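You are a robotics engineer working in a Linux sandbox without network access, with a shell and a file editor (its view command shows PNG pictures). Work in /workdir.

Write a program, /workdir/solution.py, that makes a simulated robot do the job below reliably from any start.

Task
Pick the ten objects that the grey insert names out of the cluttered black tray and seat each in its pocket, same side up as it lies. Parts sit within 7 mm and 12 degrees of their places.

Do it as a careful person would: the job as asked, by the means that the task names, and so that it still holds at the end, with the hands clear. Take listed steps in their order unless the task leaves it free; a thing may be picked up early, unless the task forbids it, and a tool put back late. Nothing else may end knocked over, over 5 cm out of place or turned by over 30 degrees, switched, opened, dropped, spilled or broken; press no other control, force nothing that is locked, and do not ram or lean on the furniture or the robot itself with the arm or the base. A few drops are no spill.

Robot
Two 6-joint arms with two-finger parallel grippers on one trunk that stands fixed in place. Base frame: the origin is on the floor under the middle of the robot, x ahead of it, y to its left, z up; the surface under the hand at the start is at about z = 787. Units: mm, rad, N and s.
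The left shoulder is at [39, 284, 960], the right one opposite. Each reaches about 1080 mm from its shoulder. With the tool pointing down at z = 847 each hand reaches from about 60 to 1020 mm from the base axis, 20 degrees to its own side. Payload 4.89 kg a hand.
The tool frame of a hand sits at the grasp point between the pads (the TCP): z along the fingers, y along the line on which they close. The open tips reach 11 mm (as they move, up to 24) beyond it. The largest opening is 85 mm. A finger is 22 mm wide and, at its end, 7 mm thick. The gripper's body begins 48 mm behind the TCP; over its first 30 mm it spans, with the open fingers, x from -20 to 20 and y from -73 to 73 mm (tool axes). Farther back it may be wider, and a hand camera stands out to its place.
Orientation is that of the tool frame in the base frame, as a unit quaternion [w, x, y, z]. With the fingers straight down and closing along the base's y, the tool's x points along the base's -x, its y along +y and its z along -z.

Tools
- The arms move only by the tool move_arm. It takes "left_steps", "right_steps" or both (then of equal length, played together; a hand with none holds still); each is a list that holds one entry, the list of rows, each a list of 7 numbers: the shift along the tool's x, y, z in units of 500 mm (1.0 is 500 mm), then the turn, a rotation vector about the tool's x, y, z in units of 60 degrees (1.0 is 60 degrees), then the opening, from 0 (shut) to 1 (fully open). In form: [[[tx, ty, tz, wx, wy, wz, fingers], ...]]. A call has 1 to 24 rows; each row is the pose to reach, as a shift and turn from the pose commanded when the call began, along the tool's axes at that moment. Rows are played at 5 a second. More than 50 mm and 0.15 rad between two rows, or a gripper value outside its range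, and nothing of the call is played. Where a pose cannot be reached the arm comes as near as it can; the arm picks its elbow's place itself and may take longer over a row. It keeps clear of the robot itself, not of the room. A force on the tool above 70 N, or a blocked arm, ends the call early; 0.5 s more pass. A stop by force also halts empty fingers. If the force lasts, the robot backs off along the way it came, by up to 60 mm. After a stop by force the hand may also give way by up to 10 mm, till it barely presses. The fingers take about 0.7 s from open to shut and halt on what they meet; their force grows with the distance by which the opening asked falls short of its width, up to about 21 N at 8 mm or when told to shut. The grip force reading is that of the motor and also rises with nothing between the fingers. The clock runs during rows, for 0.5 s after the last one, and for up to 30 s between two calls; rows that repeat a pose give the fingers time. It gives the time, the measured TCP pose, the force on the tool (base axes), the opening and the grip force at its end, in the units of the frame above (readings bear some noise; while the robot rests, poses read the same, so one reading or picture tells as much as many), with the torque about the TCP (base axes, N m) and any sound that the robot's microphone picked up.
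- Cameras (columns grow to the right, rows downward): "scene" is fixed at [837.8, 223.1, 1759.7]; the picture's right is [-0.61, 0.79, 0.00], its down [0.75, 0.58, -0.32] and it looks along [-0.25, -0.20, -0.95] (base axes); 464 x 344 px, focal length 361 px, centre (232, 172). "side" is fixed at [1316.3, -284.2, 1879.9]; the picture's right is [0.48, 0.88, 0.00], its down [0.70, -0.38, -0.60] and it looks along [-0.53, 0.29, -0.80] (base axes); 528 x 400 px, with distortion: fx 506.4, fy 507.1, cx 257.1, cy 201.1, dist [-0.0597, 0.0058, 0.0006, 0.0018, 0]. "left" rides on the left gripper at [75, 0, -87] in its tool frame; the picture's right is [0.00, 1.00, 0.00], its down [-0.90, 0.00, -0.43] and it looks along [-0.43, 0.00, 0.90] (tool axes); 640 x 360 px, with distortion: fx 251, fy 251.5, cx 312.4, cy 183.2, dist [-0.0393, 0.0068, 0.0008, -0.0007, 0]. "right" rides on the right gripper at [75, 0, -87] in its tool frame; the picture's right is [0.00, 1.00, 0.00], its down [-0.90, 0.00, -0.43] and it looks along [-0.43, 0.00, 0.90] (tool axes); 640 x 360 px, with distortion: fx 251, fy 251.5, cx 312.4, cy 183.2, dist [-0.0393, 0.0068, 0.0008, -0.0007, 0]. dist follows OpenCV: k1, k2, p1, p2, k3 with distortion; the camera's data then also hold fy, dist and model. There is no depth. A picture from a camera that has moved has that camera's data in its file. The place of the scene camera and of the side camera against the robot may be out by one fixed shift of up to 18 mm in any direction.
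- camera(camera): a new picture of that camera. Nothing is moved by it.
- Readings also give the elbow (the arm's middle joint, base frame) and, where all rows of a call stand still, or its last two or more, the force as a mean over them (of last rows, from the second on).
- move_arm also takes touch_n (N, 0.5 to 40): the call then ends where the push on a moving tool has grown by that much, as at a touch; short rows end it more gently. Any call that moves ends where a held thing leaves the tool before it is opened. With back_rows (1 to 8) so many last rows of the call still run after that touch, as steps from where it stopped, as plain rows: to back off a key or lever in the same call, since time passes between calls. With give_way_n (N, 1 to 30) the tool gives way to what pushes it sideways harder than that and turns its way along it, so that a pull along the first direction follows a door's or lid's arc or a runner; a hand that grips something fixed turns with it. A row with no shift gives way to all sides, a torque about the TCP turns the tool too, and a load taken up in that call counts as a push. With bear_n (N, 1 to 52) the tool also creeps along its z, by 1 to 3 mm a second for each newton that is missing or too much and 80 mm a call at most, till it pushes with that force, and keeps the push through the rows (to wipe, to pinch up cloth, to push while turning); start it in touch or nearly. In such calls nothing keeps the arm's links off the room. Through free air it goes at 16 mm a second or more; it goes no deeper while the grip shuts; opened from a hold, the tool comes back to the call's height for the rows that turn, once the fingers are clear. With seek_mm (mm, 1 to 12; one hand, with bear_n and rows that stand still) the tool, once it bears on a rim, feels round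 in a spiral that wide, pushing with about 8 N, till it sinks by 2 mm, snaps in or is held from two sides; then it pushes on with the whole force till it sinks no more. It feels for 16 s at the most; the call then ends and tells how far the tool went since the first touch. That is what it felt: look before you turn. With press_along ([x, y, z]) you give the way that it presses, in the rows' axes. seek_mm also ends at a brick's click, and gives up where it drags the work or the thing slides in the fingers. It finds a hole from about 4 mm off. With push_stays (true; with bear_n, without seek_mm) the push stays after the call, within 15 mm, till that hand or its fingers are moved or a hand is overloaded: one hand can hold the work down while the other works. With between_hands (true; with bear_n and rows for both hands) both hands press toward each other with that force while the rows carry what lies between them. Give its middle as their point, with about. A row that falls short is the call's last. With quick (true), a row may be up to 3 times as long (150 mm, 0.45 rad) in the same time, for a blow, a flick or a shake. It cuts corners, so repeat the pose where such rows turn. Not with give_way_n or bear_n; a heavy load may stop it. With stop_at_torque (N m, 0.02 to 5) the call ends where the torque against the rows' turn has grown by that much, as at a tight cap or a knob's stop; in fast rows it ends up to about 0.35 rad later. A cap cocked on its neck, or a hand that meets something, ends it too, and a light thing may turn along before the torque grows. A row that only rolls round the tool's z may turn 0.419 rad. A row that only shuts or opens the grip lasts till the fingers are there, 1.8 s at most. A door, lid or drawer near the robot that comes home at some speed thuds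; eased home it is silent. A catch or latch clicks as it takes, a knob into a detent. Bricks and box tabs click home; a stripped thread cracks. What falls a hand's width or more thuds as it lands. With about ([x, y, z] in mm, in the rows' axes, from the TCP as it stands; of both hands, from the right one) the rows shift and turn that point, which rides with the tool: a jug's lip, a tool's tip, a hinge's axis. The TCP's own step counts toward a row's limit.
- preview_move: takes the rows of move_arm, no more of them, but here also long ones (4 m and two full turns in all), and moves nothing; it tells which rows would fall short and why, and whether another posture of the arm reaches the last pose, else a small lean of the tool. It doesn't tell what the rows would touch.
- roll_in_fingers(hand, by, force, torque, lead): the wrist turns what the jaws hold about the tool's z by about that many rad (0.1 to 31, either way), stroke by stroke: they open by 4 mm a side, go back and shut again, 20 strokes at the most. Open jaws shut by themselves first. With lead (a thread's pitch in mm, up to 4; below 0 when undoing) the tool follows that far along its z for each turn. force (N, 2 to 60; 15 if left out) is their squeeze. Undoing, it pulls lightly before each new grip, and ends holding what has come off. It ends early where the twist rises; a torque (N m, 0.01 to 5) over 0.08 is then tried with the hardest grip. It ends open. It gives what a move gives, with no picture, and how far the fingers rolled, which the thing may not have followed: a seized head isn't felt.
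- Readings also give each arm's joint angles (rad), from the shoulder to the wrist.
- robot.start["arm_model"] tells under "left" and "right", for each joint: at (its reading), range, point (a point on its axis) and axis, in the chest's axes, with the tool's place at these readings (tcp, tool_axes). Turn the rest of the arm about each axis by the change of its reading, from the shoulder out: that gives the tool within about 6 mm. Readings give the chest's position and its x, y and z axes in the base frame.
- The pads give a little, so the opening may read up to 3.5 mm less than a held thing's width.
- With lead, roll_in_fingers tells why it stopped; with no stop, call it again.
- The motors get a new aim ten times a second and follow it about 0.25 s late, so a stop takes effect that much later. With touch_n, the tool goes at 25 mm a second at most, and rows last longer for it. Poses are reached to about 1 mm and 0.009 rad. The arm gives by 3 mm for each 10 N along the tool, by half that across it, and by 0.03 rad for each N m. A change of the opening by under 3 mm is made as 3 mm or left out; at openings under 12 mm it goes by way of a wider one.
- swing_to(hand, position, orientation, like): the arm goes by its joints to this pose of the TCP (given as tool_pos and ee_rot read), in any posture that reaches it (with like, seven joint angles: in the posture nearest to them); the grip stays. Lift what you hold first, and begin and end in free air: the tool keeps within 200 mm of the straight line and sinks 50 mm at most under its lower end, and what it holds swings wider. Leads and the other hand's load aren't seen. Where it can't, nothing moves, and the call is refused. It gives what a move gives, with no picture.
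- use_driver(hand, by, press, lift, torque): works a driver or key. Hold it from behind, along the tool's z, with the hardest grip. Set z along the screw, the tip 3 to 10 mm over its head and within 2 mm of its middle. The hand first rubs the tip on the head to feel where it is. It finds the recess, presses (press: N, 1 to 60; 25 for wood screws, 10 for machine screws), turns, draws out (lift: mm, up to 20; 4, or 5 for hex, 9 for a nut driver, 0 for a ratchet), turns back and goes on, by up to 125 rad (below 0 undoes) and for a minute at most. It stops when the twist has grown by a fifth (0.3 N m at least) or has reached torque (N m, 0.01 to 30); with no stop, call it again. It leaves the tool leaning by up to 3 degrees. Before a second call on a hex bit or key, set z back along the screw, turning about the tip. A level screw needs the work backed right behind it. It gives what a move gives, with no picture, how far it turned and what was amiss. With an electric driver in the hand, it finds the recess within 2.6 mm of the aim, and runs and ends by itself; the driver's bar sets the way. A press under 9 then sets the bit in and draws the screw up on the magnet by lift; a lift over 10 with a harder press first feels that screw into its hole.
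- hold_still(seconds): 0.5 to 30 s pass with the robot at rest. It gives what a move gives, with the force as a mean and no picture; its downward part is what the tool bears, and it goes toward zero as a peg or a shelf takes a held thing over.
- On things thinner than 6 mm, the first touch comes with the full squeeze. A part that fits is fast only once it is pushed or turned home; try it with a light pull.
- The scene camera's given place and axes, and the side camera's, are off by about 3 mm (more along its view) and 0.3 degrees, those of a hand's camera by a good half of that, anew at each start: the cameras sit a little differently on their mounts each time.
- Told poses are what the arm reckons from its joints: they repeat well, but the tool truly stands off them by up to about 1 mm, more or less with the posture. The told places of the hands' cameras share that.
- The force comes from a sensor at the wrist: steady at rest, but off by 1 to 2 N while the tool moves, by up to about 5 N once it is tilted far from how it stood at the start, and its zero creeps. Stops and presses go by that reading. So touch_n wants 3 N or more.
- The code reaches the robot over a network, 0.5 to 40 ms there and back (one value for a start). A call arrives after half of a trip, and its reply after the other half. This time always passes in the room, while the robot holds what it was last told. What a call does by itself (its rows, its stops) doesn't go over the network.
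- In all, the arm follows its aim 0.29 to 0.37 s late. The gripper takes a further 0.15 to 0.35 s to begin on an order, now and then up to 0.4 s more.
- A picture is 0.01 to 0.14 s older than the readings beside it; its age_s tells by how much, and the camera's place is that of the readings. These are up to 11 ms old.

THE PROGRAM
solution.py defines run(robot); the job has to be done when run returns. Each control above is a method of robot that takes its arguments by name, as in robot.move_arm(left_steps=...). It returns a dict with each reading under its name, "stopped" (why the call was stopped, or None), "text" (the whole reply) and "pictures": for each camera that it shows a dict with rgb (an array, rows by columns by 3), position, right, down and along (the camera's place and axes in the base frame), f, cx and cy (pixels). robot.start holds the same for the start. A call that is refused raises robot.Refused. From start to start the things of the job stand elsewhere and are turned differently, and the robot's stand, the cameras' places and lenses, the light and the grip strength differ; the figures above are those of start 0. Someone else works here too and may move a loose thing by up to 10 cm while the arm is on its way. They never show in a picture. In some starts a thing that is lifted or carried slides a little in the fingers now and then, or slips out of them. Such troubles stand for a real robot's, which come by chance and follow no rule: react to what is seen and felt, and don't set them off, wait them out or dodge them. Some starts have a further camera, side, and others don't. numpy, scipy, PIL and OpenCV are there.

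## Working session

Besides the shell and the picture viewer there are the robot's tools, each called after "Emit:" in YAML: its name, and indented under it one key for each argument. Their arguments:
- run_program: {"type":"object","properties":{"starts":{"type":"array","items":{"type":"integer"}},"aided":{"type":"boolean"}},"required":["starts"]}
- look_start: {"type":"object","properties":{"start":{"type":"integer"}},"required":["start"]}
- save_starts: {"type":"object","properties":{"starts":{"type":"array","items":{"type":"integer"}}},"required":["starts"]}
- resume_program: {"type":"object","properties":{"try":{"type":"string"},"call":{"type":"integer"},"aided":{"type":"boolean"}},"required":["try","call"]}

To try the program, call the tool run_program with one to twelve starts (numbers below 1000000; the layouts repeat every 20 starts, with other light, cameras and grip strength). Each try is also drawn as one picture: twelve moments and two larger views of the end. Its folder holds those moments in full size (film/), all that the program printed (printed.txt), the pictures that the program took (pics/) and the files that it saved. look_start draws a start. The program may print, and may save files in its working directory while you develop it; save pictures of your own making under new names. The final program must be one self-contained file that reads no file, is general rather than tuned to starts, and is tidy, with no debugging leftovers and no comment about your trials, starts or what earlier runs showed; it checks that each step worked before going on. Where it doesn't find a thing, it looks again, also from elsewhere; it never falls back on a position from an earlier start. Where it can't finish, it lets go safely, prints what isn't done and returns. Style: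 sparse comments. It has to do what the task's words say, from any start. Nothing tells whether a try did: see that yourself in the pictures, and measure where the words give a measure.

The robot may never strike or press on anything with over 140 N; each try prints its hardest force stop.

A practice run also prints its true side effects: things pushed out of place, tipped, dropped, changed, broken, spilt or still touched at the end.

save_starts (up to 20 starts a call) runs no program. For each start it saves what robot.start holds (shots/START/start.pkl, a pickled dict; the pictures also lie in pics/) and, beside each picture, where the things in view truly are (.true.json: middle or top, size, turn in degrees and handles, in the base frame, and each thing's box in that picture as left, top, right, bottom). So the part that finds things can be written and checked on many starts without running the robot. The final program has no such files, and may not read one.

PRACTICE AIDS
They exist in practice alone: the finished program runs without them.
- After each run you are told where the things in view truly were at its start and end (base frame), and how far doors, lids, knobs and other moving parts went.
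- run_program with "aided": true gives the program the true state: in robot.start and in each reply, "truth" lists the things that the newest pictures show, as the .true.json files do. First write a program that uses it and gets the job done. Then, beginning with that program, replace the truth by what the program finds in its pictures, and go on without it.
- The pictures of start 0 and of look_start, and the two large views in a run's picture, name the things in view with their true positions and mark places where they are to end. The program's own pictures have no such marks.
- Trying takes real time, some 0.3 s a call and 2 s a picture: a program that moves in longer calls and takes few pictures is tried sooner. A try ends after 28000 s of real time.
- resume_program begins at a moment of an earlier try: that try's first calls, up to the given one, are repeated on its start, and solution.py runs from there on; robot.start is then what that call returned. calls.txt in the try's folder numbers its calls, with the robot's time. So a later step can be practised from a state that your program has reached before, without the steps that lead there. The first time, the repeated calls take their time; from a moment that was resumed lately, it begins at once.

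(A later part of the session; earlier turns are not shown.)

```bash
cd /workdir && cat src/d_arm.py && sed -n 1,215p src/f_job.py
```

```text
# ---------------------------------------------------------------- the arms

class Setback(Exception):
    """A step did not work."""


class Stuck(Setback):
    """Trying again is of no use until something else has changed."""


class Link:
    """The line to the robot, with its latest readings."""

    def __init__(self, robot):
        self.robot, self.readings, self.moves = robot, robot.start, 0

    def move(self, **arguments):
        self.moves += 1
        try:
            self.readings = self.robot.move_arm(**arguments)
        except self.robot.Refused as refusal:
            raise Setback(f"a move was refused: {refusal}") from refusal
        return self.readings["stopped"]

    def picture(self, camera):
        return self.robot.camera(camera=camera)["pictures"][camera]


class Arm:
    TRAVEL_Z, HIGH_Z = 935.0, 1080.0

    def __init__(self, link, side):
        self.link, self.side = link, side
        self.sign = 1 if side == "left" else -1
        self.shoulder = np.array([60, 420 * self.sign, 960.0])
        self.rest = pose((400, 540 * self.sign, 1120), DOWN)
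        self.mount = CAMERA_MOUNT
        self.opening = WIDEST

    @property
    def tool(self):
        w, x, y, z = self.link.readings[self.side + "_ee_rot"]
        return pose(self.link.readings[self.side + "_tool_pos"], Rotation.from_quat([x, y, z, w]).as_matrix())

    @property
    def width(self):
        return float(self.link.readings[self.side + "_gripper_width"])

    @property
    def parked(self):
        return np.linalg.norm(self.tool[:3, 3] - self.rest[:3, 3]) < 30

    def wrist(self, tools):
        """The wrist's place from the shoulder, and the bearing of the arm's plane."""
        wrist = tools[..., :3, 3] - 242 * tools[..., :3, 2] - self.shoulder
        aside = np.arcsin(134 / np.maximum(np.hypot(wrist[..., 0], wrist[..., 1]), 134))
        return wrist, np.arctan2(wrist[..., 1], wrist[..., 0]) + self.sign * aside

    def strain(self, tools):
        """How awkward each tool pose is for this arm; infinite where it is out of reach."""
        wrist, bearing = self.wrist(tools)
        outward = np.stack([np.cos(bearing), np.sin(bearing), 0 * bearing], -1)
        link = unit(np.cross(tools[..., :3, 2], np.cross(Z, outward)))
        forearm_end = wrist - 100 * link
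        radial, height = (forearm_end * outward).sum(-1), forearm_end[..., 2]
        stretch = np.hypot(radial, height)
        roll = np.arccos(np.clip(-(link * tools[..., :3, 0]).sum(-1), -1, 1))
        from_trunk = np.hypot(wrist[..., 0] + 20, np.maximum(np.abs(wrist[..., 1] + self.shoulder[1]) - 284, 0))
        possible = (stretch < 803) & (radial > 200) & (height > -40) & (roll < 2.7) & (from_trunk > 240)
        return np.where(possible, 0.8 * ramp(stretch, 770, 803) + 0.12 * roll ** 2, np.inf)

    def lean_and_heading(self, tool):
        lean = swing(-Z, tool[:3, 2])
        level = lean.T @ tool[:3, :3] @ DOWN
        bearing = self.wrist(tool)[1]
        return rotvec(lean), bearing + (np.arctan2(level[1, 0], level[0, 0]) - bearing + np.pi) % (2 * np.pi) - np.pi

    def between(self, start, end, step, least=1):
        """Poses from start to end that never wind the wrist past its stop."""
        (lean, heading), (end_lean, end_heading) = self.lean_and_heading(start), self.lean_and_heading(end)
        shift, tilt, twist = end[:3, 3] - start[:3, 3], end_lean - lean, end_heading - heading
        count = np.ceil(max(np.linalg.norm(shift) / step, (np.linalg.norm(tilt) + abs(twist)) / 0.12, least))
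        return [pose(start[:3, 3] + share * shift,
                     spin(lean + share * tilt) @ spin((heading + share * twist) * Z) @ DOWN)
                for share in np.arange(1, count + 1) / count]

    def play(self, poses, **options):
        origin = inverse(self.tool)
        rows = [np.r_[step[:3, 3] / 500, rotvec(step) / np.radians(60), self.opening / WIDEST].tolist()
                for step in (origin @ target for target in poses)]
        return self.link.move(**{self.side + "_steps": [rows]}, **options)

    def move(self, *waypoints, step=45, pause=0, **options):
        """Go through the waypoints. Returns False if a touch ended the move."""
        poses = [self.tool]
        for waypoint in waypoints:
            poses += self.between(poses[-1], waypoint, step)
        poses = poses[1:] + poses[-1:] * pause
        for first in range(0, len(poses), 24):
            stopped = self.play(poses[first:first + 24], **options)
            if stopped and "touch_n" in options:
                return False
            if stopped:
                raise Setback(stopped)
        if np.linalg.norm(self.tool[:3, 3] - poses[-1][:3, 3]) > (8 if "touch_n" in options else 35):
            raise Setback(f"the {self.side} hand did not get there")
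        return True

    def feel(self, *waypoints, force=4.0):
        return self.move(*waypoints, step=5, touch_n=force)

    def set_opening(self, opening):
        self.opening = float(np.clip(opening, 0, WIDEST))
        self.play([self.tool] * 3)

    def raised(self, tool, z):
        return shifted(tool, max(z - tool[2, 3], 0) * Z)

    def travel(self, target, opening=None):
        """Go over everything on the table to a pose in free air, and come to rest."""
        if self.tool[2, 3] < self.TRAVEL_Z - 15:
            self.move(self.raised(self.tool, self.TRAVEL_Z), step=25)
        self.opening = self.opening if opening is None else opening
        above = self.raised(target, self.HIGH_Z)
        if self.parked and target[2, 3] < self.HIGH_Z:
            self.move(shifted(above, 70 * unit(self.shoulder - above[:3, 3])), target, pause=2)
        else:
            self.move(target, pause=2)

    def park(self):
        if not self.parked:
            clear = self.raised(self.tool, self.TRAVEL_Z)
            inward = unit((self.shoulder - clear[:3, 3]) * (1, 1, 0))
            self.move(clear, self.raised(shifted(clear, 40 * inward), self.HIGH_Z), self.rest)

    def picture(self):
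        picture = self.link.picture(self.side)
        tool = pose(self.tool[:3, 3], View.told_pose(picture)[:3, :3] @ CAMERA_MOUNT[:3, :3].T)
        view = View(picture, tool @ self.mount)
        view.block([apply(tool, solid) for solid in finger_solids(round(min(self.width, WIDEST)))], 4)
        return view

    def tool_in(self, view):
        return view.camera @ inverse(self.mount)

    def calibrate(self):
        """Find how the camera sits on the hand from the outline of the open fingers."""
        view = self.picture()
        view.blocked[:] = 0
        fit = align(FINGERS, [view], self.tool_in(view) @ FINGER_PLANE, view.camera, (3, 3, 3, 0.15, 0.15, 0.15), 14)
        if fit.support > 0.55:
            self.mount = FINGER_PLANE @ inverse(fit.frame) @ view.camera
        return fit.support > 0.55

    def viewpoint(self, target, distance, slant=0.0):
        """The cost and tool pose of a look at a point, slanted sideways by so many degrees."""
        ray = turn(Y, -13) @ Z
        across = np.cross(target - self.shoulder, Z)
        options = []
        for tilt in (-8, 0, 10, 20, 30, 40):
            rotation = turn(across, tilt) @ turn(X, slant) @ DOWN
            tool = pose(target - rotation @ (distance * ray + CAMERA_MOUNT[:3, 3]), rotation)
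            tool = self.raised(tool, self.TRAVEL_Z + abs(slant))
            options.append((float(self.strain(tool)) + 0.04 * tilt, tool))
        return min(options, key=lambda option: option[0])


# ---------------------------------------------------------------- finding things

# Far pockets first; in the tray, each part frees the ones after it.
ORDER = ("spool", "cross", "statuette", "hex", "step block", "stamp", "figure", "tape", PACK, "connector")
PLAINEST_FIRST = ("figure", PACK, "hex", "spool", "step block", "statuette", "connector", "tape", "cross", "stamp")
GLIMPSED, SEEN, SURE = 0.42, 0.53, 0.7
SETTLED = (5, 5, 1, 1.5, 1.5, 5)


def is_upright(frame):
    return angle(frame[:3, 2], Z) < 20


@lru_cache(maxsize=None)
def ways_to_lie(name):
    """An attitude for each side, other than its top, that the part can rest on."""
    ways = [np.eye(3), turn(X, 180)]
    for up in SHAPES[name].rests:
        if min(tilt_from(name, swing(up, Z), way) for way in ways) > 18:
            ways.append(swing(up, Z))
    return ways[:1] + ways[2:]


@lru_cache(maxsize=None)
def attitudes_of(name):
    """All attitudes in groups: one for each way to lie, upright first, and last the leaning ones."""
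    period = SYMMETRY.get(name, 360)
    leans = np.array([turn(Y, tilt) @ turn(Z, roll) for tilt in range(15, 150, 15)
                      for roll in np.arange(0, period, 15 / np.sin(np.radians(tilt)))])
    step = 15 if name in ROUND else 7.5
    groups = [np.array([turn(Z, heading) @ way for heading in np.arange(0, period if is_upright(way) else 360, step)])
              for way in ways_to_lie(name)]
    return groups + [np.vstack([turn(Z, heading) @ leans for heading in range(0, 360, 15)])]


def facing_its_barcode(views, frame):
    """The card's outline fits either way round; the barcode tells which is right."""
    barcode = plane_grid(np.arange(-18, -2, 2), np.arange(10, 37, 3), 0).reshape(-1, 3) + CARD
    turned = frame @ pose(CARD, turn(Z, 180)) @ pose(-CARD)
    return min((frame, turned), key=lambda at: sum(
        sample(np.maximum(view.colour("blue"), view.blocked), view.project(apply(at, barcode)), outside=1).sum()
        for view in views))


class Observer:
    """Keeps the scene up to date with the cameras."""

    def __init__(self, link, arms):
        self.link, self.arms, self.scene = link, arms, Scene()
        self.last_seen = {}
        self.first_survey = None

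    def use(self, arm):
        for other in self.arms:
            if other is not arm:
                other.park()
        return arm

    def look(self, target, distance, slant=0.0, arms=None):
        options = [(*arm.viewpoint(np.array(target), distance, slant), arm) for arm in arms or self.arms]
        cost, tool, arm = min(options, key=lambda option: option[0] + option[2].parked)
        if cost == np.inf:
            raise Stuck("no hand can look there")
        self.use(arm).travel(tool, WIDEST)
        return arm.picture()

    def sweep(self):
        """Pictures from high over the whole table."""
        for x, y in ((800, -300), (480, -300), (480, 0), (800, 0), (800, 300), (480, 300)):
            yield self.look((x, y, FLOOR_Z), 420)

    def find_furniture(self):
        views = []
        for camera, picture in self.link.readings["pictures"].items():
            views.append(View(picture))
            if camera in ("left", "right"):
                tool = views[-1].camera @ inverse(CAMERA_MOUNT)
                views[-1].block([apply(tool, solid) for solid in finger_solids(WIDEST)], 10)
        for again in (False, True):
            views = list(self.sweep()) if again else views
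            insert, tray = find_insert(views), find_tray(views)
            if insert.support > 0.25:
                view = self.look(insert.frame[:3, 3], 380)
                insert = align(INSERT, [view], insert.frame, insert.frame, STANDING, 24)
            if insert.support > 0.6:
                self.scene.insert, self.scene.tray = insert.frame, tray.frame
                return
        raise Stuck("the insert was not found")

    def front(self):
        """The x up to which the table is free of the tray and the insert."""
        return min(apply(frame, np.insert(edge, 2, 0, axis=1))[:, 0].min()
                   for frame, edge in ((self.scene.insert, INSERT_EDGE), (self.scene.tray, TRAY_EDGE))) - 30

    def calibrate(self, arm):
        for back, aside in ((130, 150), (170, 300), (90, 50)):
            position = (max(self.front() - back, 290), aside * arm.sign, 940)
            self.use(arm).travel(pose(position, turn(Y, 25) @ DOWN), WIDEST)
            if arm.calibrate():
                return

    def survey(self):
        """Find the tray and the parts in it."""
        scene, views = self.scene, []
        for arm in reversed(self.arms):
            if self.first_survey is None:
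                self.calibrate(arm)
            for along in (-110, 40):
                target = np.r_[scene.tray[:2, 3], INSERT_Z] + (along, 90 * arm.sign, 0)
                views.append(self.look(target, 330, arms=[arm]))
        before, tray = scene.parts, find_tray(views)
        scene.parts = {name: frame for name, frame in before.items() if not scene.in_tray(frame[:3, 3])}
        change = tray.frame @ inverse(scene.tray) if tray.support > GLIMPSED else pose()
        scene.tray = change @ scene.tray
        for name in PLAINEST_FIRST:
            if name not in scene.parts:
                guesses = [change @ before[name]] if name in before else []
                fit = self.search(name, views, scene.tray[:3, 3], 260, guesses, True)
                if fit.support > GLIMPSED:
                    scene.parts[name] = fit.frame
                    scene.cleared[map_cells(apply(fit.frame, SHAPES[name].skin))] = 1
        self.first_survey = self.first_survey or (views, scene.tray, scene.others(None))

    def fit(self, name, views, guess, slack, reach=8):
        scene = self.scene
        if name in ROUND and is_upright(guess):
            slack = (*slack[:5], 0.01)
        in_the_way = [(shape, frame) for shape, frame in scene.others(name)
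                      if apply(frame, shape.corners)[:, 2].max() > middle(name, guess)[2]]
        ground = INSERT_Z - 1 if scene.beyond_insert(middle(name, guess)) < -15 else 0
        fit = fit_shape(SHAPES[name], views, guess, slack, reach, in_the_way, ground=ground)
        if name == "tape" and misfit(name, fit.frame, scene.place(name))[0] < 8:
            # Its empty pocket is a red disc too.
            fit = fit._replace(support=fit.support ** 1.7)
        return fit

    def settle(self, name, views, guess):
        """Fit a part freely, but take it to lie flat where that fits about as well."""
        scene, fit = self.scene, self.fit(name, views, guess, LOOSE, 14 if SHAPES[name].radius > 50 else 8)
        if fit.support < 0.3:
            return fit
        fit = self.fit(name, views, fit.frame, LOOSE, 4)
        ups = [turn(Z, heading) @ way[2] for way in ways_to_lie(name) for heading in range(0, 360, SYMMETRY.get(name, 360))]
        up = max((fit.frame[:3, :3] @ up for up in ups), key=lambda up: up[2])
        flat = scene.stand(SHAPES[name], middle(name, fit.frame), swing(up, Z) @ fit.frame[:3, :3])
        if max(misfit(name, flat, fit.frame)) < 16:
            lying = self.fit(name, views, flat, STANDING)
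            fit = lying if lying.support > fit.support - 0.08 else fit
        return fit._replace(support=fit.support * scene.plausibility(name, fit.frame))

    def apart_from_clutter(self, name, fit):
        """Discount a fit to something else that has lain in the tray all along."""
        if self.first_survey is None or fit.support < GLIMPSED or not self.scene.in_tray(fit.frame[:3, 3]):
            return fit
        views, tray, parts = self.first_survey
        then = tray @ inverse(self.scene.tray) @ fit.frame
        decoy = fit_shape(SHAPES[name], views, then, (1, 1, 0.5, 0.5, 0.5, 0.5), 4, parts)
        return fit._replace(support=fit.support - max(decoy.support - 0.15, 0))

    def search(self, name, views, point, reach, guesses=(), as_laid_out=False):
        """The best fit of a part within reach of a point; as laid out, it stands upright in the tray."""
        scene, shape, groups = self.scene, SHAPES[name], attitudes_of(name)

        def candidates():
            yield guesses
            marks = [(floor, scene.insert) for floor in POCKET_FLOORS]
            evidences = [evidence(view, shape, scene.others(name), marks) for view in views]
            steps = np.arange(-reach, reach, 6)
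            space = np.stack([plane_grid(point[0] + steps, point[1] + steps, z)
                              for z in np.arange(TABLE_Z, CLUTTER_Z + (0 if as_laid_out else 30), 6)], 2)
            cells = space.reshape(-1, 3)
            free = (cells[:, 2] > scene.floor(cells)) & (scene.in_tray(cells) | (not as_laid_out))
            for rank, blob in enumerate(blobs(views, evidences, shape, space, free.reshape(space.shape[:3]))[:14]):
                for group in groups[:1] if as_laid_out or rank > 5 else groups:
                    leaning = group is groups[-1]
                    distinct, count = [], (5 if leaning else 2) * (3 if rank < 2 else 1)
                    for frame in propose(views, evidences, shape, blob, group):
                        if len(distinct) < count and all(max(misfit(name, frame, known)) > 25 for known in distinct):
                            distinct.append(frame)
                    yield [frame if leaning else scene.stand(shape, middle(name, frame), frame[:3, :3])
                           for frame in distinct]

        best = Fit(None, 0.0)
        for frames in candidates():
            for frame in frames:
                fit = self.fit(name, views, frame, STANDING) if as_laid_out else self.settle(name, views, frame)
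                if fit.support > best.support + 0.02:
                    best = max(best, self.apart_from_clutter(name, fit), key=lambda one: one.support)
            if best.support > (SURE if as_laid_out else SURE + 0.08):
                break
        if name == PACK and best.support > 0:
            best = best._replace(frame=facing_its_barcode(views, best.frame))
        return best

    def examine(self, name, point, guesses=()):
        """Look for a part near a point from two sides. Notes its pose if it is there."""
        views = [self.look(point, 300, slant) for slant in (-20, 20)]
        fit = self.search(name, views, point, 220, guesses)
        if fit.support > 0.3 and (fit.support < SURE or np.linalg.norm(middle(name, fit.frame) - point) > 70):
            point = middle(name, fit.frame)
            views += [self.look(point, 230, slant) for slant in (24, -24)]
            fit = self.search(name, views, point, 150, [fit.frame])
        if fit.support > SEEN:
            self.scene.parts[name] = fit.frame
        return fit.support > SEEN

    def locate(self, name):
        if name in self.last_seen and self.examine(name, self.last_seen[name]):
            return
        self.survey()
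        if name not in self.scene.parts:
            fit = self.search(name, list(self.sweep()), (700, 0), 600)
            if fit.support < 0.3 or not self.examine(name, middle(name, fit.frame), [fit.frame]):
```

```bash
cd /workdir && sed -n 215,540p src/f_job.py
```

```text
            if fit.support < 0.3 or not self.examine(name, middle(name, fit.frame), [fit.frame]):
                raise Stuck("it was not found")

    def lose_sight_of(self, name, point):
        self.scene.parts.pop(name, None)
        self.last_seen[name] = np.r_[point[:2], INSERT_Z]

    def check(self, name, views, expected, slack=SETTLED):
        """See where a part lies. Returns whether that is where it was expected."""
        fit = self.fit(name, views, expected, slack)
        self.scene.parts[name] = fit.frame
        if fit.support > SEEN and max(misfit(name, fit.frame, expected)) < (12 if name == PACK else 5):
            return True
        self.lose_sight_of(name, middle(name, expected))
        self.examine(name, self.last_seen[name], [expected, fit.frame])
        return False

    def in_hand(self, name, arm, view, held):
        """The held part's pose in the tool frame, as the hand's camera shows it."""
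        shape, tool = SHAPES[name], arm.tool_in(view)
        pads = tool @ pose((0, 0, tip_length(arm.width) - 8))
        best = fit_shape(shape, [view], tool @ held, (0.5, 0.3, 0.5, 0.5, 1, 0.5), 4, pivot=pads)
        best = best if best.support > 0.3 else Fit(tool @ held, 0.25)
        for slid, pitch in ((0, 0), (7, 0), (3, 15), (3, -15), (3, 30), (3, -30)):
            if best.support > SURE:
                break
            guess = pads @ pose(slid * Z, turn(Y, pitch)) @ inverse(pads) @ tool @ held
            fit = fit_shape(shape, [view], guess, (3, 0.4, 3, 1.2, 3, 1.2), 14, pivot=pads)
            best = fit if fit.support > best.support + 0.1 else best
        return inverse(tool) @ best.frame

    def fit_insert(self, views, in_the_way):
        scene = self.scene
        return align(INSERT, views, scene.insert, scene.insert, STANDING, 8, [*scene.others(None), *in_the_way])

    def refit_insert(self, views, in_the_way=()):
        """Bring the insert's pose up to date. Returns how it has moved."""
        scene, fit = self.scene, self.fit_insert(views, in_the_way)
        if fit.support < SEEN:
            rough = find_insert([*views, View(self.link.picture("scene"))]).frame
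            fit = max(fit, align(INSERT, views, rough, rough, STANDING, 24, in_the_way), key=lambda one: one.support)
            if fit.support < GLIMPSED:
                raise Setback("the insert is out of sight")
        change = fit.frame @ inverse(scene.insert)
        scene.parts = {name: change @ frame if scene.on_insert(frame) else frame for name, frame in scene.parts.items()}
        scene.insert = fit.frame
        return change

    def bare_spot(self, near, radius=85):
        """A place on the table where nothing lies."""
        view = self.look(near, 330)
        _, saturation, value = view.hsv
        disc = np.insert(np.vstack([polygon(r, 60) for r in np.arange(0, radius, 6)]), 2, 0, axis=1)
        for offset in sorted(plane_grid(np.arange(-40, 41, 20), np.arange(-200, 201, 25), 0).reshape(-1, 3),
                             key=np.linalg.norm):
            pixels = view.project(near + offset + disc)
            shades = sample(value, pixels)
            if (sample(saturation, pixels).max() < 0.25 and 0.45 * np.median(shades) < shades.min()
                    and shades.max() < 1.8 * np.median(shades)):
                return near + offset
        return None

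    def review(self):
        """Look the insert over and see where each part on it lies."""
        scene = self.scene
        views = [self.look(apply(scene.insert, (x, y, 0)), 290) for x, y in ((90, 50), (90, -60), (-90, 0))]
        self.refit_insert(views)
        for name in ORDER:
            if scene.is_seated(name):
                self.check(name, views, scene.parts[name])


# ---------------------------------------------------------------- the job

class Job:
    MOST_MOVES = 700

    def __init__(self, robot):
        self.link = Link(robot)
        self.arms = [Arm(self.link, "left"), Arm(self.link, "right")]
        self.eyes = Observer(self.link, self.arms)
        self.scene = self.eyes.scene
        self.failed_holds = {name: [] for name in ORDER}

    def plan(self, name):
        """A plan that takes the part to its pocket, or first to the table if that is much easier."""
        scene, frame = self.scene, self.scene.parts[name]
        planner = (PackPlanner if name == PACK else Planner)(scene, name, self.failed_holds[name])
        # Where it is no trouble, a round part keeps its heading.
        places = [(1.5 * (name in ROUND and turned > 0), place)
                  for turned, place in enumerate(equivalents(name, scene.place(name)))]
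        direct = planner.plan(frame, places, self.arms, 14)

        def by_way_of(spot):
            goals, best = list(places), None
            for attitude in sorted(ways_to_lie(name), key=lambda way: round(angle(way[2], Z) / 30)):
                period = SYMMETRY.get(name, 360) if is_upright(attitude) else 360
                stops = [scene.stand(SHAPES[name], spot, turn(Z, heading) @ attitude)
                         for heading in range(0, period, 30)]
                onward = [planner.plan(stop, goals, self.arms, 20) for stop in stops]
                stops = [(plan.cost + 1, same) for plan, stop in zip(onward, stops) if plan
                         for same in equivalents(name, stop)]
                limit = min([30] + [plan.cost for plan in (direct, best) if plan])
                goals, best = goals + stops, planner.plan(frame, stops, self.arms, limit) or best
                if is_upright(frame) or name == PACK or (best and best.cost < 9):
                    break
            return best

        best, spot = direct, np.array([np.clip(self.eyes.front() - 110, 340, 480), 0, TABLE_Z])
        if (direct is None or direct.cost > 3.5) and planner.sidestep(frame) is not None and by_way_of(spot):
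            spot = self.eyes.bare_spot(spot)
            best = (spot is not None and by_way_of(spot)) or direct
        if best is None:
            raise Stuck("there is no room to take it")
        return best

    def approach(self, name, plan):
        """Bring the hand over the part, and make sure that it is still there."""
        arm, frame = self.eyes.use(plan.arm), self.scene.parts[name]
        arm.travel(arm.raised(shifted(frame @ plan.hold, 70 * Z), arm.TRAVEL_Z), plan.opening)
        view = arm.picture()
        fit = self.eyes.fit(name, [view], frame, STANDING)
        if fit.support > GLIMPSED and max(misfit(name, fit.frame, frame)) < 5:
            self.scene.parts[name] = fit.frame
            return
        self.eyes.lose_sight_of(name, middle(name, frame))
        found = self.eyes.examine(name, self.eyes.last_seen[name], [frame, fit.frame])
        if found and self.scene.in_tray(frame[:3, 3]) and misfit(name, self.scene.parts[name], frame)[0] > 12:
            self.eyes.survey()
        raise Setback("it is not where it seemed to be")

    def grasp(self, name, plan):
        """Close the fingers on the part. Returns its pose in the tool frame."""
        arm, frame = plan.arm, self.scene.parts[name]
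        tool = frame @ plan.hold
        self.eyes.lose_sight_of(name, middle(name, frame))
        arm.feel(arm.raised(tool, arm.tool[2, 3] - 10), tool, force=5)
        if arm.tool[2, 3] - tool[2, 3] < 0.5 * plan.grip.depth + 1:
            arm.set_opening(0)
            if abs(arm.width - plan.grip.width) < 2.5 + 0.1 * plan.grip.width:
                held = inverse(arm.tool) @ frame
                held[1, 3] = inverse(plan.hold)[1, 3]
                return pose(held[:3, 3], plan.hold[:3, :3].T)
            arm.set_opening(plan.opening)
        self.failed_holds[name].append(plan.hold)
        raise Setback("the fingers did not get round it")

    def hover(self, name, arm, held, goal):
        """Carry the part over its goal. Returns the view from there, and the goal as that shows it."""
        scene = self.scene
        arm.move(*Planner(scene, name).carry(arm, held, goal @ inverse(held)), pause=2)
        if not self.is_held(name, arm):
            raise Setback("it slipped out of the fingers")
        view = arm.picture()
        if not scene.on_insert(goal):
            return view, goal
        if self.eyes.fit_insert([view], [(SHAPES[name], arm.tool @ held)]).support < SEEN:
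            arm.move(shifted(arm.tool, 60 * Z), pause=2)
            view = arm.picture()
        return view, self.eyes.refit_insert([view], [(SHAPES[name], arm.tool @ held)]) @ goal

    def lower(self, name, arm, held, goal):
        """Lower the held part until it rests at the goal, feeling round for a pocket's opening."""
        pivot = pose(middle(name, held))
        tools = (goal @ inverse(held) @ pivot @ pose(rotation=turn(Y, lean)) @ inverse(pivot)
                 for lean in (0, 4, -4, 8, -8))
        tool = next((tool for tool in tools if arm.strain(shifted(tool, 20 * Z)) < np.inf), None)
        short = Planner(self.scene, name).release(goal, inverse(held), arm.width)[0]
        if tool is None or short > 15:
            raise Setback("it has turned too far in the fingers")
        rim = self.scene.ground(middle(name, goal)) - lowest(name, goal)
        lined_up = shifted(tool, max(arm.tool[2, 3] - tool[2, 3] - 15, rim + 10) * Z)
        across = unit(tool[:3, 1] * (1, 1, 0))
        for x, y in ((0, 0), (2.2, 0), (-2.2, 0), (0, 2.2), (0, -2.2), (4.4, 0), (-4.4, 0)):
            nudge = x * np.cross(across, Z) + y * across
            arm.feel(shifted(lined_up, nudge), shifted(tool, nudge + (short - 1.5) * Z))
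            left = arm.tool[2, 3] - tool[2, 3]
            if left < max(rim - 8, short + 1.5, 5):
                return True
            lined_up = shifted(tool, (max(left, rim) + 4) * Z)
            arm.move(arm.raised(arm.tool, lined_up[2, 3]))
            if not self.is_held(name, arm):
                break
        return False

    def deliver(self, name, plan, held):
        arm, goal = plan.arm, plan.goal
        for _ in range(3):
            aimed, (view, goal) = goal, self.hover(name, arm, held, goal)
            held = self.eyes.in_hand(name, arm, view, held)
            if misfit(name, goal, aimed)[0] < 8 and self.lower(name, arm, held, goal):
                return goal
        raise Setback("it does not go in")

    @staticmethod
    def is_held(name, arm):
        return 0.4 < arm.width < 4 if name == PACK else arm.width > 3

    @staticmethod
    def let_go(arm):
        arm.set_opening(arm.width + 10)
        arm.move(shifted(arm.tool, 25 * Z), arm.raised(shifted(arm.tool, 80 * Z), arm.TRAVEL_Z), step=25, pause=2)

    def put_back(self, name, arm, held, tool):
        """Return whatever the hand still holds to where it was taken."""
        arm.set_opening(0)
        if arm.width > 0.4:
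            with suppress(Setback):
                arm.move(*Planner(self.scene, name).carry(arm, held, tool))
            with suppress(Setback):
                arm.feel(shifted(arm.tool, (tool[2, 3] - arm.tool[2, 3] - 4) * Z))
            self.let_go(arm)
        self.eyes.lose_sight_of(name, arm.tool[:3, 3])

    def transfer(self, name):
        plan = self.plan(name)
        self.approach(name, plan)
        arm, frame = plan.arm, self.scene.parts[name]
        held = self.grasp(name, plan)
        freed = shifted(arm.tool, plan.sidestep + 2 * Z)
        try:
            if plan.sidestep.any():
                arm.move(shifted(arm.tool, 2 * Z), freed, step=6)
            arm.move(shifted(freed, self.scene.lift(name, frame)), step=18)
            goal = self.deliver(name, plan, held)
        except Setback:
            self.put_back(name, arm, held, freed)
            raise
        self.let_go(arm)
        self.failed_holds[name].clear()
        self.eyes.check(name, [arm.picture()], goal)

    def pinch(self, plan):
        arm, frame = plan.arm, self.scene.parts[PACK]
        tool = frame @ plan.hold
        self.eyes.lose_sight_of(PACK, frame[:3, 3])
        arm.feel(tool @ PackPlanner.BACK, tool, force=5)
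        if np.linalg.norm(arm.tool[:3, 3] - tool[:3, 3]) > 8:
            arm.move(arm.tool @ PackPlanner.BACK, step=10)
            raise Setback("the fingers did not get round the card")
        arm.set_opening(0)

    def deliver_pack(self, arm, held, goal):
        dipped = self.hover(PACK, arm, held, goal @ PackPlanner.DIPPED)[1]
        tool = dipped @ inverse(held)
        arm.feel(arm.raised(tool, arm.tool[2, 3] - 10), shifted(tool, 2 * Z), force=3)
        if arm.tool[2, 3] - tool[2, 3] > 25:
            raise Setback("something is in its way")
        return dipped @ inverse(PackPlanner.DIPPED)

    def transfer_pack(self):
        plan = self.plan(PACK)
        self.approach(PACK, plan)
        self.pinch(plan)
        arm, roll = plan.arm, 0 if plan.hold[1, 0] > 0 else 180
        held, drawn = inverse(PackPlanner.swung(roll)), shifted(arm.tool, 10 * Z + plan.sidestep)
        try:
            arm.move(drawn, step=6)
            arm.move(shifted(drawn, self.scene.lift(PACK, drawn @ held)), step=18)
            if not self.is_held(PACK, arm):
                raise Setback("the card is not in the fingers")
            goal = self.deliver_pack(arm, held, plan.goal)
        except Setback:
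            self.put_back(PACK, arm, held, drawn)
            raise
        self.eyes.lose_sight_of(PACK, goal[:3, 3])
        arm.set_opening(plan.opening)
        arm.feel(goal @ pose(-6 * X) @ PackPlanner.round_edge(roll))
        arm.move(arm.tool @ PackPlanner.BACK, step=10)
        self.eyes.check(PACK, [self.eyes.look(middle(PACK, goal), 230, arms=[arm])], goal @ pose(-6 * X))

    def nudge_pack(self, arm, start, end):
        self.eyes.use(arm).travel(arm.raised(start, arm.TRAVEL_Z), 0)
        if arm.feel(start):
            arm.move(end, step=2, pause=1, touch_n=3.5)
            arm.move(shifted(arm.tool, 4 * unit(start[:3, 3] - end[:3, 3])), step=2)
        place = self.scene.place(PACK)
        views = [self.eyes.look(middle(PACK, place), 230, arms=[arm])]
        self.eyes.refit_insert(views)
        self.eyes.check(PACK, views, self.scene.place(PACK))

    def seat(self, name):
        scene = self.scene
        for _ in range(7):
            if scene.is_seated(name) or self.link.moves > self.MOST_MOVES:
                return
            try:
                if name not in scene.parts:
                    self.eyes.locate(name)
                elif name != PACK:
                    self.transfer(name)
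                else:
                    nudge = PackPlanner(scene, PACK).nudge(scene.parts[PACK], self.arms)
                    self.nudge_pack(*nudge) if nudge else self.transfer_pack()
            except Setback as setback:
                print(f"{name}: {setback}")
                if isinstance(setback, Stuck):
                    return

    def work(self):
        self.eyes.find_furniture()
        self.eyes.survey()
        for _ in range(3):
            for name in ORDER:
                self.seat(name)
            self.eyes.review()
            if all(self.scene.is_seated(name) for name in ORDER):
                return
            for name in ORDER:
                if name in self.scene.parts and not self.scene.is_seated(name):
                    self.eyes.lose_sight_of(name, middle(name, self.scene.parts[name]))


def run(robot):
    job = Job(robot)
    try:
        job.work()
    except Setback as setback:
        print(f"Stopped: {setback}")
    for arm in job.arms:
        with suppress(Setback):
            arm.park()
    missing = [name for name in ORDER if not job.scene.is_seated(name)]
    print("Not seated: " + ", ".join(missing) if missing else "All ten parts are seated.")
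```

```bash
cd /workdir && cat dev/p2.py dev/x5.py dev/hooks.py dev/ed.py build.py; cat dev/lib.py | head -80
```

```text
from p1 import *
def chain(job,n):
    sc=job.scene; s=''; t=time.time()
    for k in range(4):
        F=sc.parts[n]
        try: p=job.plan(n)
        except Setback as e: return s+f' STUCK {time.time()-t:.0f}s'
        st=sc.beyond_insert(p.goal[:3,3])>0
        s+=f' [{p.cost:.1f} {p.arm.side[0]} g{[g is p.grip for g in GRIPS[n]].index(True)} {angle((F@p.hold)[:3,2],-Z):.0f}>{angle((p.goal@p.hold)[:3,2],-Z):.0f}'+(f' up{angle(p.goal[:3,2],Z):.0f}]' if st else ']')
        sc.parts[n]=p.goal
        if not st: return s+f' {time.time()-t:.0f}s'
    return s+' LOOP'
if __name__=='__main__':
  if sys.argv[1]=='d':
    for run,n,ins,tray,parts,f,t in pickle.load(open('dropfits0.pkl','rb'))+pickle.load(open('dropfits1.pkl','rb')):
        if f.support<.5 or (len(sys.argv)>2 and n not in sys.argv[2]): continue
        job=mkjob(dict(insert=ins,tray=tray,parts=parts)); job.eyes.bare_spot=lambda near:near; job.scene.parts[n]=f.frame
        if job.scene.is_seated(n): continue
        print(run[-3:],n[:6],apply(inverse(ins),middle(n,f.frame)).round().astype(int),f.frame[2,:3].round(1),chain(job,n),flush=True)
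  else:
    for n in ORDER:
        if len(sys.argv)>2 and n not in sys.argv[2]: continue
        for w in ways_to_lie(n)[1:]:
            out=[]
            for where in ((-120,-400),(-330,-100)):
              for h in (10,100,190,280):
                job=mk(1); sc=job.scene; sc.parts={}; sc.parts[n]=sc.stand(SHAPES[n],apply(sc.insert,(*where,0)),turn(Z,h)@w); r=chain(job,n)
                out.append('X' if 'STUCK' in r else 'L' if 'LOOP' in r else f"{r.count('[')}:{r.split()[0][1:]}{r.split()[2]}")
            print(n,w[2].round(1),*out,flush=True)
_rng=np.random.default_rng(); _done=set(); _move=Arm.move
def move(self,*W,**k):
    f=_sys._getframe(1)
    if f.f_code.co_name=='hover' and len(W)>3 and f.f_locals['name'] not in _done:
        n=f.f_locals['name']; _done.add(n)
        if _rng.random()<(0.8 if n==PACK else 0.4):
            ps=[self.tool]
            for w in W: ps+=self.between(ps[-1],w,45)
            ps=ps[1:]; j=int(_rng.integers(0,min(len(ps)-1,19))); o=inverse(self.tool)
            rows=[np.r_[s[:3,3]/500,rotvec(s)/np.radians(60),0 if i<j else min(1,(self.width+25)/85)].tolist() for i,s in enumerate(o@p for p in (ps+ps[-1:]*5)[:j+5])]
            self.link.move(**{self.side+'_steps':[rows]}); self.opening=self.width
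            _move(self,shifted(self.tool,60*Z))
            raise Setback(f'DROP {j}/{len(ps)}')
    return _move(self,*W,**k)
Arm.move=move


# ======== development hooks
import pickle as _pk, time as _time, traceback as _tb, sys as _sys
np.set_printoptions(suppress=True, linewidth=200, precision=1)
_N={'spool':'spool','cross':'cross block','hex':'hex prism','tape':'round tape measure','statuette':'printed statuette','step block':'printed step block','figure':'toy figure','connector':'pipe connector','stamp':'self-inking stamp','hook pack':'wall hook pack'}
class _Stop(BaseException): pass
class _D: calls=0; t0=_time.time(); truth={}; job=None; c0=None
def _d(A,B): return np.r_[A[:3,3]-B[:3,3],np.degrees(rotvec(A@inverse(B)))]
def _p(A): return np.r_[A[:3,3],np.degrees(rotvec(A))] if A is not None else None
def _t(n):
    t=_D.truth.get(_N[n]); return '' if not t else f" TRUE {t['centre']} yaw {t['yaw']} tilt {t['tilt']} z {t['foot_top_z']}"
def _state():
    j=_D.job
    return dict(insert=j.scene.insert,tray=j.scene.tray,parts=dict(j.scene.parts),last_seen=dict(j.eyes.last_seen),mounts=[a.mount for a in j.arms],openings=[a.opening for a in j.arms])
def _wrap(cls,name):
    def deco(f):
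        old=getattr(cls,name); setattr(cls,name,lambda self,*a,**k:f(old,self,*a,**k))
    return deco
@_wrap(Link,'move')
def _(old,self,**k):
    if _D.c0 is None: _D.c0=self.readings['clock']
    if _D.calls>_MAXCALLS or self.readings['clock']-_D.c0>_MAXCLOCK: raise _Stop()
    r=old(self,**k); _D.calls+=1; R=self.readings; h='left' if 'left_steps' in k else 'right'
    f=_sys._getframe(); names=[]
    while f: names.append(f.f_code.co_name); f=f.f_back
    names=[n for n in names if n not in('_','<lambda>','play','move')][:2]
    extra=[l[:150] for l in R['text'].split('\n') if not l.startswith(('left_','right_','chest','clock','stopped in row')) and l.strip() and 'joints allow' not in l]
    print(f"   #{_D.calls} {R['clock']:.0f}s {h[0]} {'<'.join(names)} n{len(k[h+'_steps'][0])} {R[h+'_tool_pos']} w{R[h+'_gripper_width']} g{R[h+'_grip_force']} F{R[h+'_wrist_force']}",(r or '').replace('the force on the tool changed by as much as was asked','TOUCH')[:110],*extra)
    return r
def _picture(self,camera):
    r=self.robot.camera(camera=camera); _D.calls+=1
    _D.truth={t['name']:t for t in r.get('truth',[])}
    _D.last=r
    return r['pictures'][camera]
Link.picture=_picture
@_wrap(Arm,'picture')
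def _(old,self):
    v=old(self); v.n=_D.calls; r=dict(_D.last); r['last']={k:x for k,x in self.link.readings.items() if k!='pictures'}; r['mount']=self.mount; r['state']=_state()
    _pk.dump(r,open(f'snap_{_D.calls:03d}.pkl','wb')); return v
@_wrap(Arm,'calibrate')
def _(old,self):
    r=old(self); print('CAL',self.side,r,_d(self.mount,CAMERA_MOUNT)); return r
_LOG=[]
_fit_shape,_align=fit_shape,align
def fit_shape(shape,views,guess,*a,**k):
    f=_fit_shape(shape,views,guess,*a,**k); who=_sys._getframe(1).f_code.co_name; who=_sys._getframe(2).f_code.co_name if who=='fit' else who; n=[n for n in SHAPES if SHAPES[n] is shape][0]
    if who not in('search','settle','<listcomp>','apart_from_clutter'):
        print(f"FIT {who} {n} v{[getattr(v,'n',0) for v in views]} s{f.support:.2f} at {middle(n,f.frame)} {_p(f.frame)[3:]} d{_d(f.frame,guess)}{_t(n)}"); _LOG.append((who,n,[getattr(v,'n',0) for v in views],guess,f.frame,f.support))
    return f
def align(model,views,guess,*a,**k):
    f=_align(model,views,guess,*a,**k)
    if isinstance(model,Outline): print('OUT',{id(INSERT):'insert',id(TRAY):'tray',id(FINGERS):'fingers'}.get(id(model)),f's{f.support:.2f}',_p(f.frame))
    return f
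@_wrap(Observer,'search')
def _(old,self,n,views,*a,**k):
    t=_time.process_time(); f=old(self,n,views,*a,**k)
    print(f"SEARCH {n} v{[getattr(v,'n',0) for v in views]} s{f.support:.2f} {_p(f.frame)} {_time.process_time()-t:.1f}s{_t(n)}")
    if f.frame is not None: _LOG.append(('search',n,[getattr(v,'n',0) for v in views],f.frame,f.frame,f.support))
    return f
@_wrap(Job,'plan')
def _(old,self,n):
    p=old(self,n); l,h=p.arm.lean_and_heading(self.scene.parts[n]@p.hold)
    print(f"PLAN {n} cost {p.cost:.1f} {p.arm.side} grip{p.grip.centre} tilt {np.degrees(np.linalg.norm(l)):.0f} yaw {np.degrees(h):.0f} op {p.opening} side {p.sidestep} goal {_p(p.goal)}"); return p
@_wrap(Job,'seat')
def _(old,self,n):
    if not self.scene.is_seated(n):
        print(f'=== {n} call {_D.calls} real {_time.time()-_D.t0:.0f}s'); _pk.dump(_state(),open(f'state_{_D.calls:03d}.pkl','wb'))
        old(self,n); print('===',n,'SEATED' if self.scene.is_seated(n) else 'NOT SEATED')
@_wrap(Job,'__init__')
def _(old,self,robot):
    old(self,robot); _D.job=self
    if _RESUME:
        s=_pk.loads(bytes.fromhex(_RESUME)); sc=self.scene; sc.insert,sc.tray,sc.parts=s['insert'],s['tray'],s['parts']; self.eyes.last_seen=s['last_seen']
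        for a,m,o in zip(self.arms,s['mounts'],s['openings']): a.mount,a.opening=m,o
        self.eyes.find_furniture=lambda:None; self.eyes.survey=lambda:delattr(self.eyes,'survey')
        if 'left_tool_pos' not in robot.start: self.link.readings=robot.hold_still(seconds=0.5)
_run=run
def run(robot):
    try: (_CUSTOM if '_CUSTOM' in globals() else _run)(robot)
    except _Stop: print('BUDGET')
    except Exception: _tb.print_exc(file=_sys.stdout)
    _pk.dump(_LOG,open('fits.pkl','wb')); print(f'real {_time.time()-_D.t0:.0f}s calls {_D.calls}')
def sub(f,a,b):
    f='/workdir/'+f; s=open(f).read(); assert s.count(a)==1,(f,a,s.count(a)); open(f,'w').write(s.replace(a,b))
def between(f,a,b,new):
    f='/workdir/'+f; s=open(f).read(); i=s.index(a); j=s.index(b,i) if b else len(s); open(f,'w').write(s[:i]+new+s[j:])
import sys,glob,argparse
p=argparse.ArgumentParser(); p.add_argument('--final',action='store_true'); p.add_argument('--resume'); p.add_argument('--extra'); p.add_argument('--calls',default=330); p.add_argument('--clock',default=800)
a=p.parse_args()
s=''.join(open(f).read() for f in sorted(glob.glob('/workdir/src/*.py')))
if not a.final:
    s+=f"\n_MAXCALLS={a.calls}\n_MAXCLOCK={a.clock}\n_RESUME={open(a.resume,'rb').read().hex() if a.resume else ''!r}\n"
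    s+="import builtins as _b\n_LF=[]\ndef print(*a,**k):\n    if not _LF: _LF.append(open('log.txt','w'))\n    _b.print(*a,file=_LF[0],flush=True)\n    if a and not str(a[0]).startswith(('   #','FIT','OUT','SEARCH','PLAN','CAL','===')): _b.print(*a)\n"
    s+=open('/workdir/dev/hooks.py').read()
    if a.extra: s+=open(a.extra).read()
compile(s,'solution.py','exec'); open('/workdir/solution.py','w').write(s); print(len(s.split('\n')),'lines')
import pickle,glob,time,sys,os
for _f in sorted(glob.glob('/workdir/src/[a-f]_*.py')): exec(compile(open(_f).read(),_f,'exec'))
from mont import mont
from truth import truth
np.set_printoptions(suppress=True,linewidth=200,precision=2)
N={'spool':'spool','cross':'cross block','hex':'hex prism','tape':'round tape measure','statuette':'printed statuette','step block':'printed step block','figure':'toy figure','connector':'pipe connector','stamp':'self-inking stamp','hook pack':'wall hook pack'}
def tpose(n,t):
    F=pose([*t['centre'][:2],t['foot_top_z'][0]],turn(Z,t['yaw']+(90 if n!='stamp' else -90)))
    if n=='stamp': F=F@pose([1.5,0,1])
    if n=='hook pack': F=F@pose(-CARD*[1,1,0])
    return F
def handview(pic,pos,width,mount=CAMERA_MOUNT):
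    tool=pose(pos,View.told_pose(pic)[:3,:3]@CAMERA_MOUNT[:3,:3].T)
    v=View(pic,tool@mount); v.tool=tool
    v.block([apply(tool,s) for s in finger_solids(round(width))],4); return v
def snaps(run,pat,mounts={}):
    out=[]
    for f in sorted(glob.glob(f'/workdir/runs/{run}/snap_{pat}.pkl')):
        r=pickle.load(open(f,'rb'));(h,p),=r['pictures'].items()
        if 'last' in r: pos,w=r['last'][h+'_tool_pos'],r['last'][h+'_gripper_width']
        else: pos,w=(View.told_pose(p)@inverse(CAMERA_MOUNT))[:3,3],85
        v=handview(p,pos,w,mounts.get(h,CAMERA_MOUNT));v.h=h;v.name=f.split('snap_')[1][:-4];v.r=r;out.append(v)
    return out
def overlay(v,items,k=2,crop=None,gam=.8):
    im=cv2.resize((255*(v.rgb[:,:,::-1]/255)**gam).astype(np.uint8),None,fx=k,fy=k,interpolation=cv2.INTER_CUBIC)
    cs=cv2.findContours(cv2.resize(v.blocked,None,fx=k,fy=k,interpolation=0),1,1)[0]; cv2.polylines(im,cs,True,(90,90,0))
    for m,F in items:
        e,o,r=m.contour(v,F)
        for u,rr in zip(v.project(apply(F,e.point)),r):
            if abs(u).max()<2000: cv2.circle(im,tuple((((u+.5)*k-.5)*16).astype(int).tolist()),12,(255,255,0) if rr else (255,0,255),-1,cv2.LINE_AA,4)
    if crop:
        m,F=items[0]; c=np.clip(v.project(apply(F,m.middle)).astype(int),crop,np.array(v.size[::-1])-crop)
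        im=im[(c[1]-crop)*k:(c[1]+crop)*k,(c[0]-crop)*k:(c[0]+crop)*k]
    return im
def diff(A,B): return np.r_[A[:3,3]-B[:3,3],np.degrees(rotvec(A@inverse(B)))].round(1)
def rsnaps(run,names=None):
    out=[]
    for f in sorted(glob.glob(f'/workdir/runs/{run}/snap_*.pkl')):
        n=int(f.split('snap_')[1][:-4])
        if names is not None and n not in names: continue
        r=pickle.load(open(f,'rb'));(h,p),=r['pictures'].items()
        v=handview(p,r['last'][h+'_tool_pos'],min(r['last'][h+'_gripper_width'],85),r['mount']);v.h=h;v.n=n;v.r=r;v.T={t['name']:t for t in r.get('truth',[])};out.append(v)
    return out
def grid(ims,cols,f='a'):
    ims=list(ims); h=max(i.shape[0] for i in ims); w=max(i.shape[1] for i in ims)
    ims=[cv2.copyMakeBorder(i,0,h-i.shape[0],0,w-i.shape[1],0) for i in ims]
    while len(ims)%cols: ims.append(ims[0]*0)
    cv2.imwrite(f'/workdir/view/{f}.png',np.vstack([np.hstack(ims[i:i+cols]) for i in range(0,len(ims),cols)]))
class _R: start={}
def mkjob(st):
    j=Job(_R); sc=j.scene; sc.insert,sc.tray,sc.parts=st['insert'],st['tray'],dict(st['parts']); return j
```

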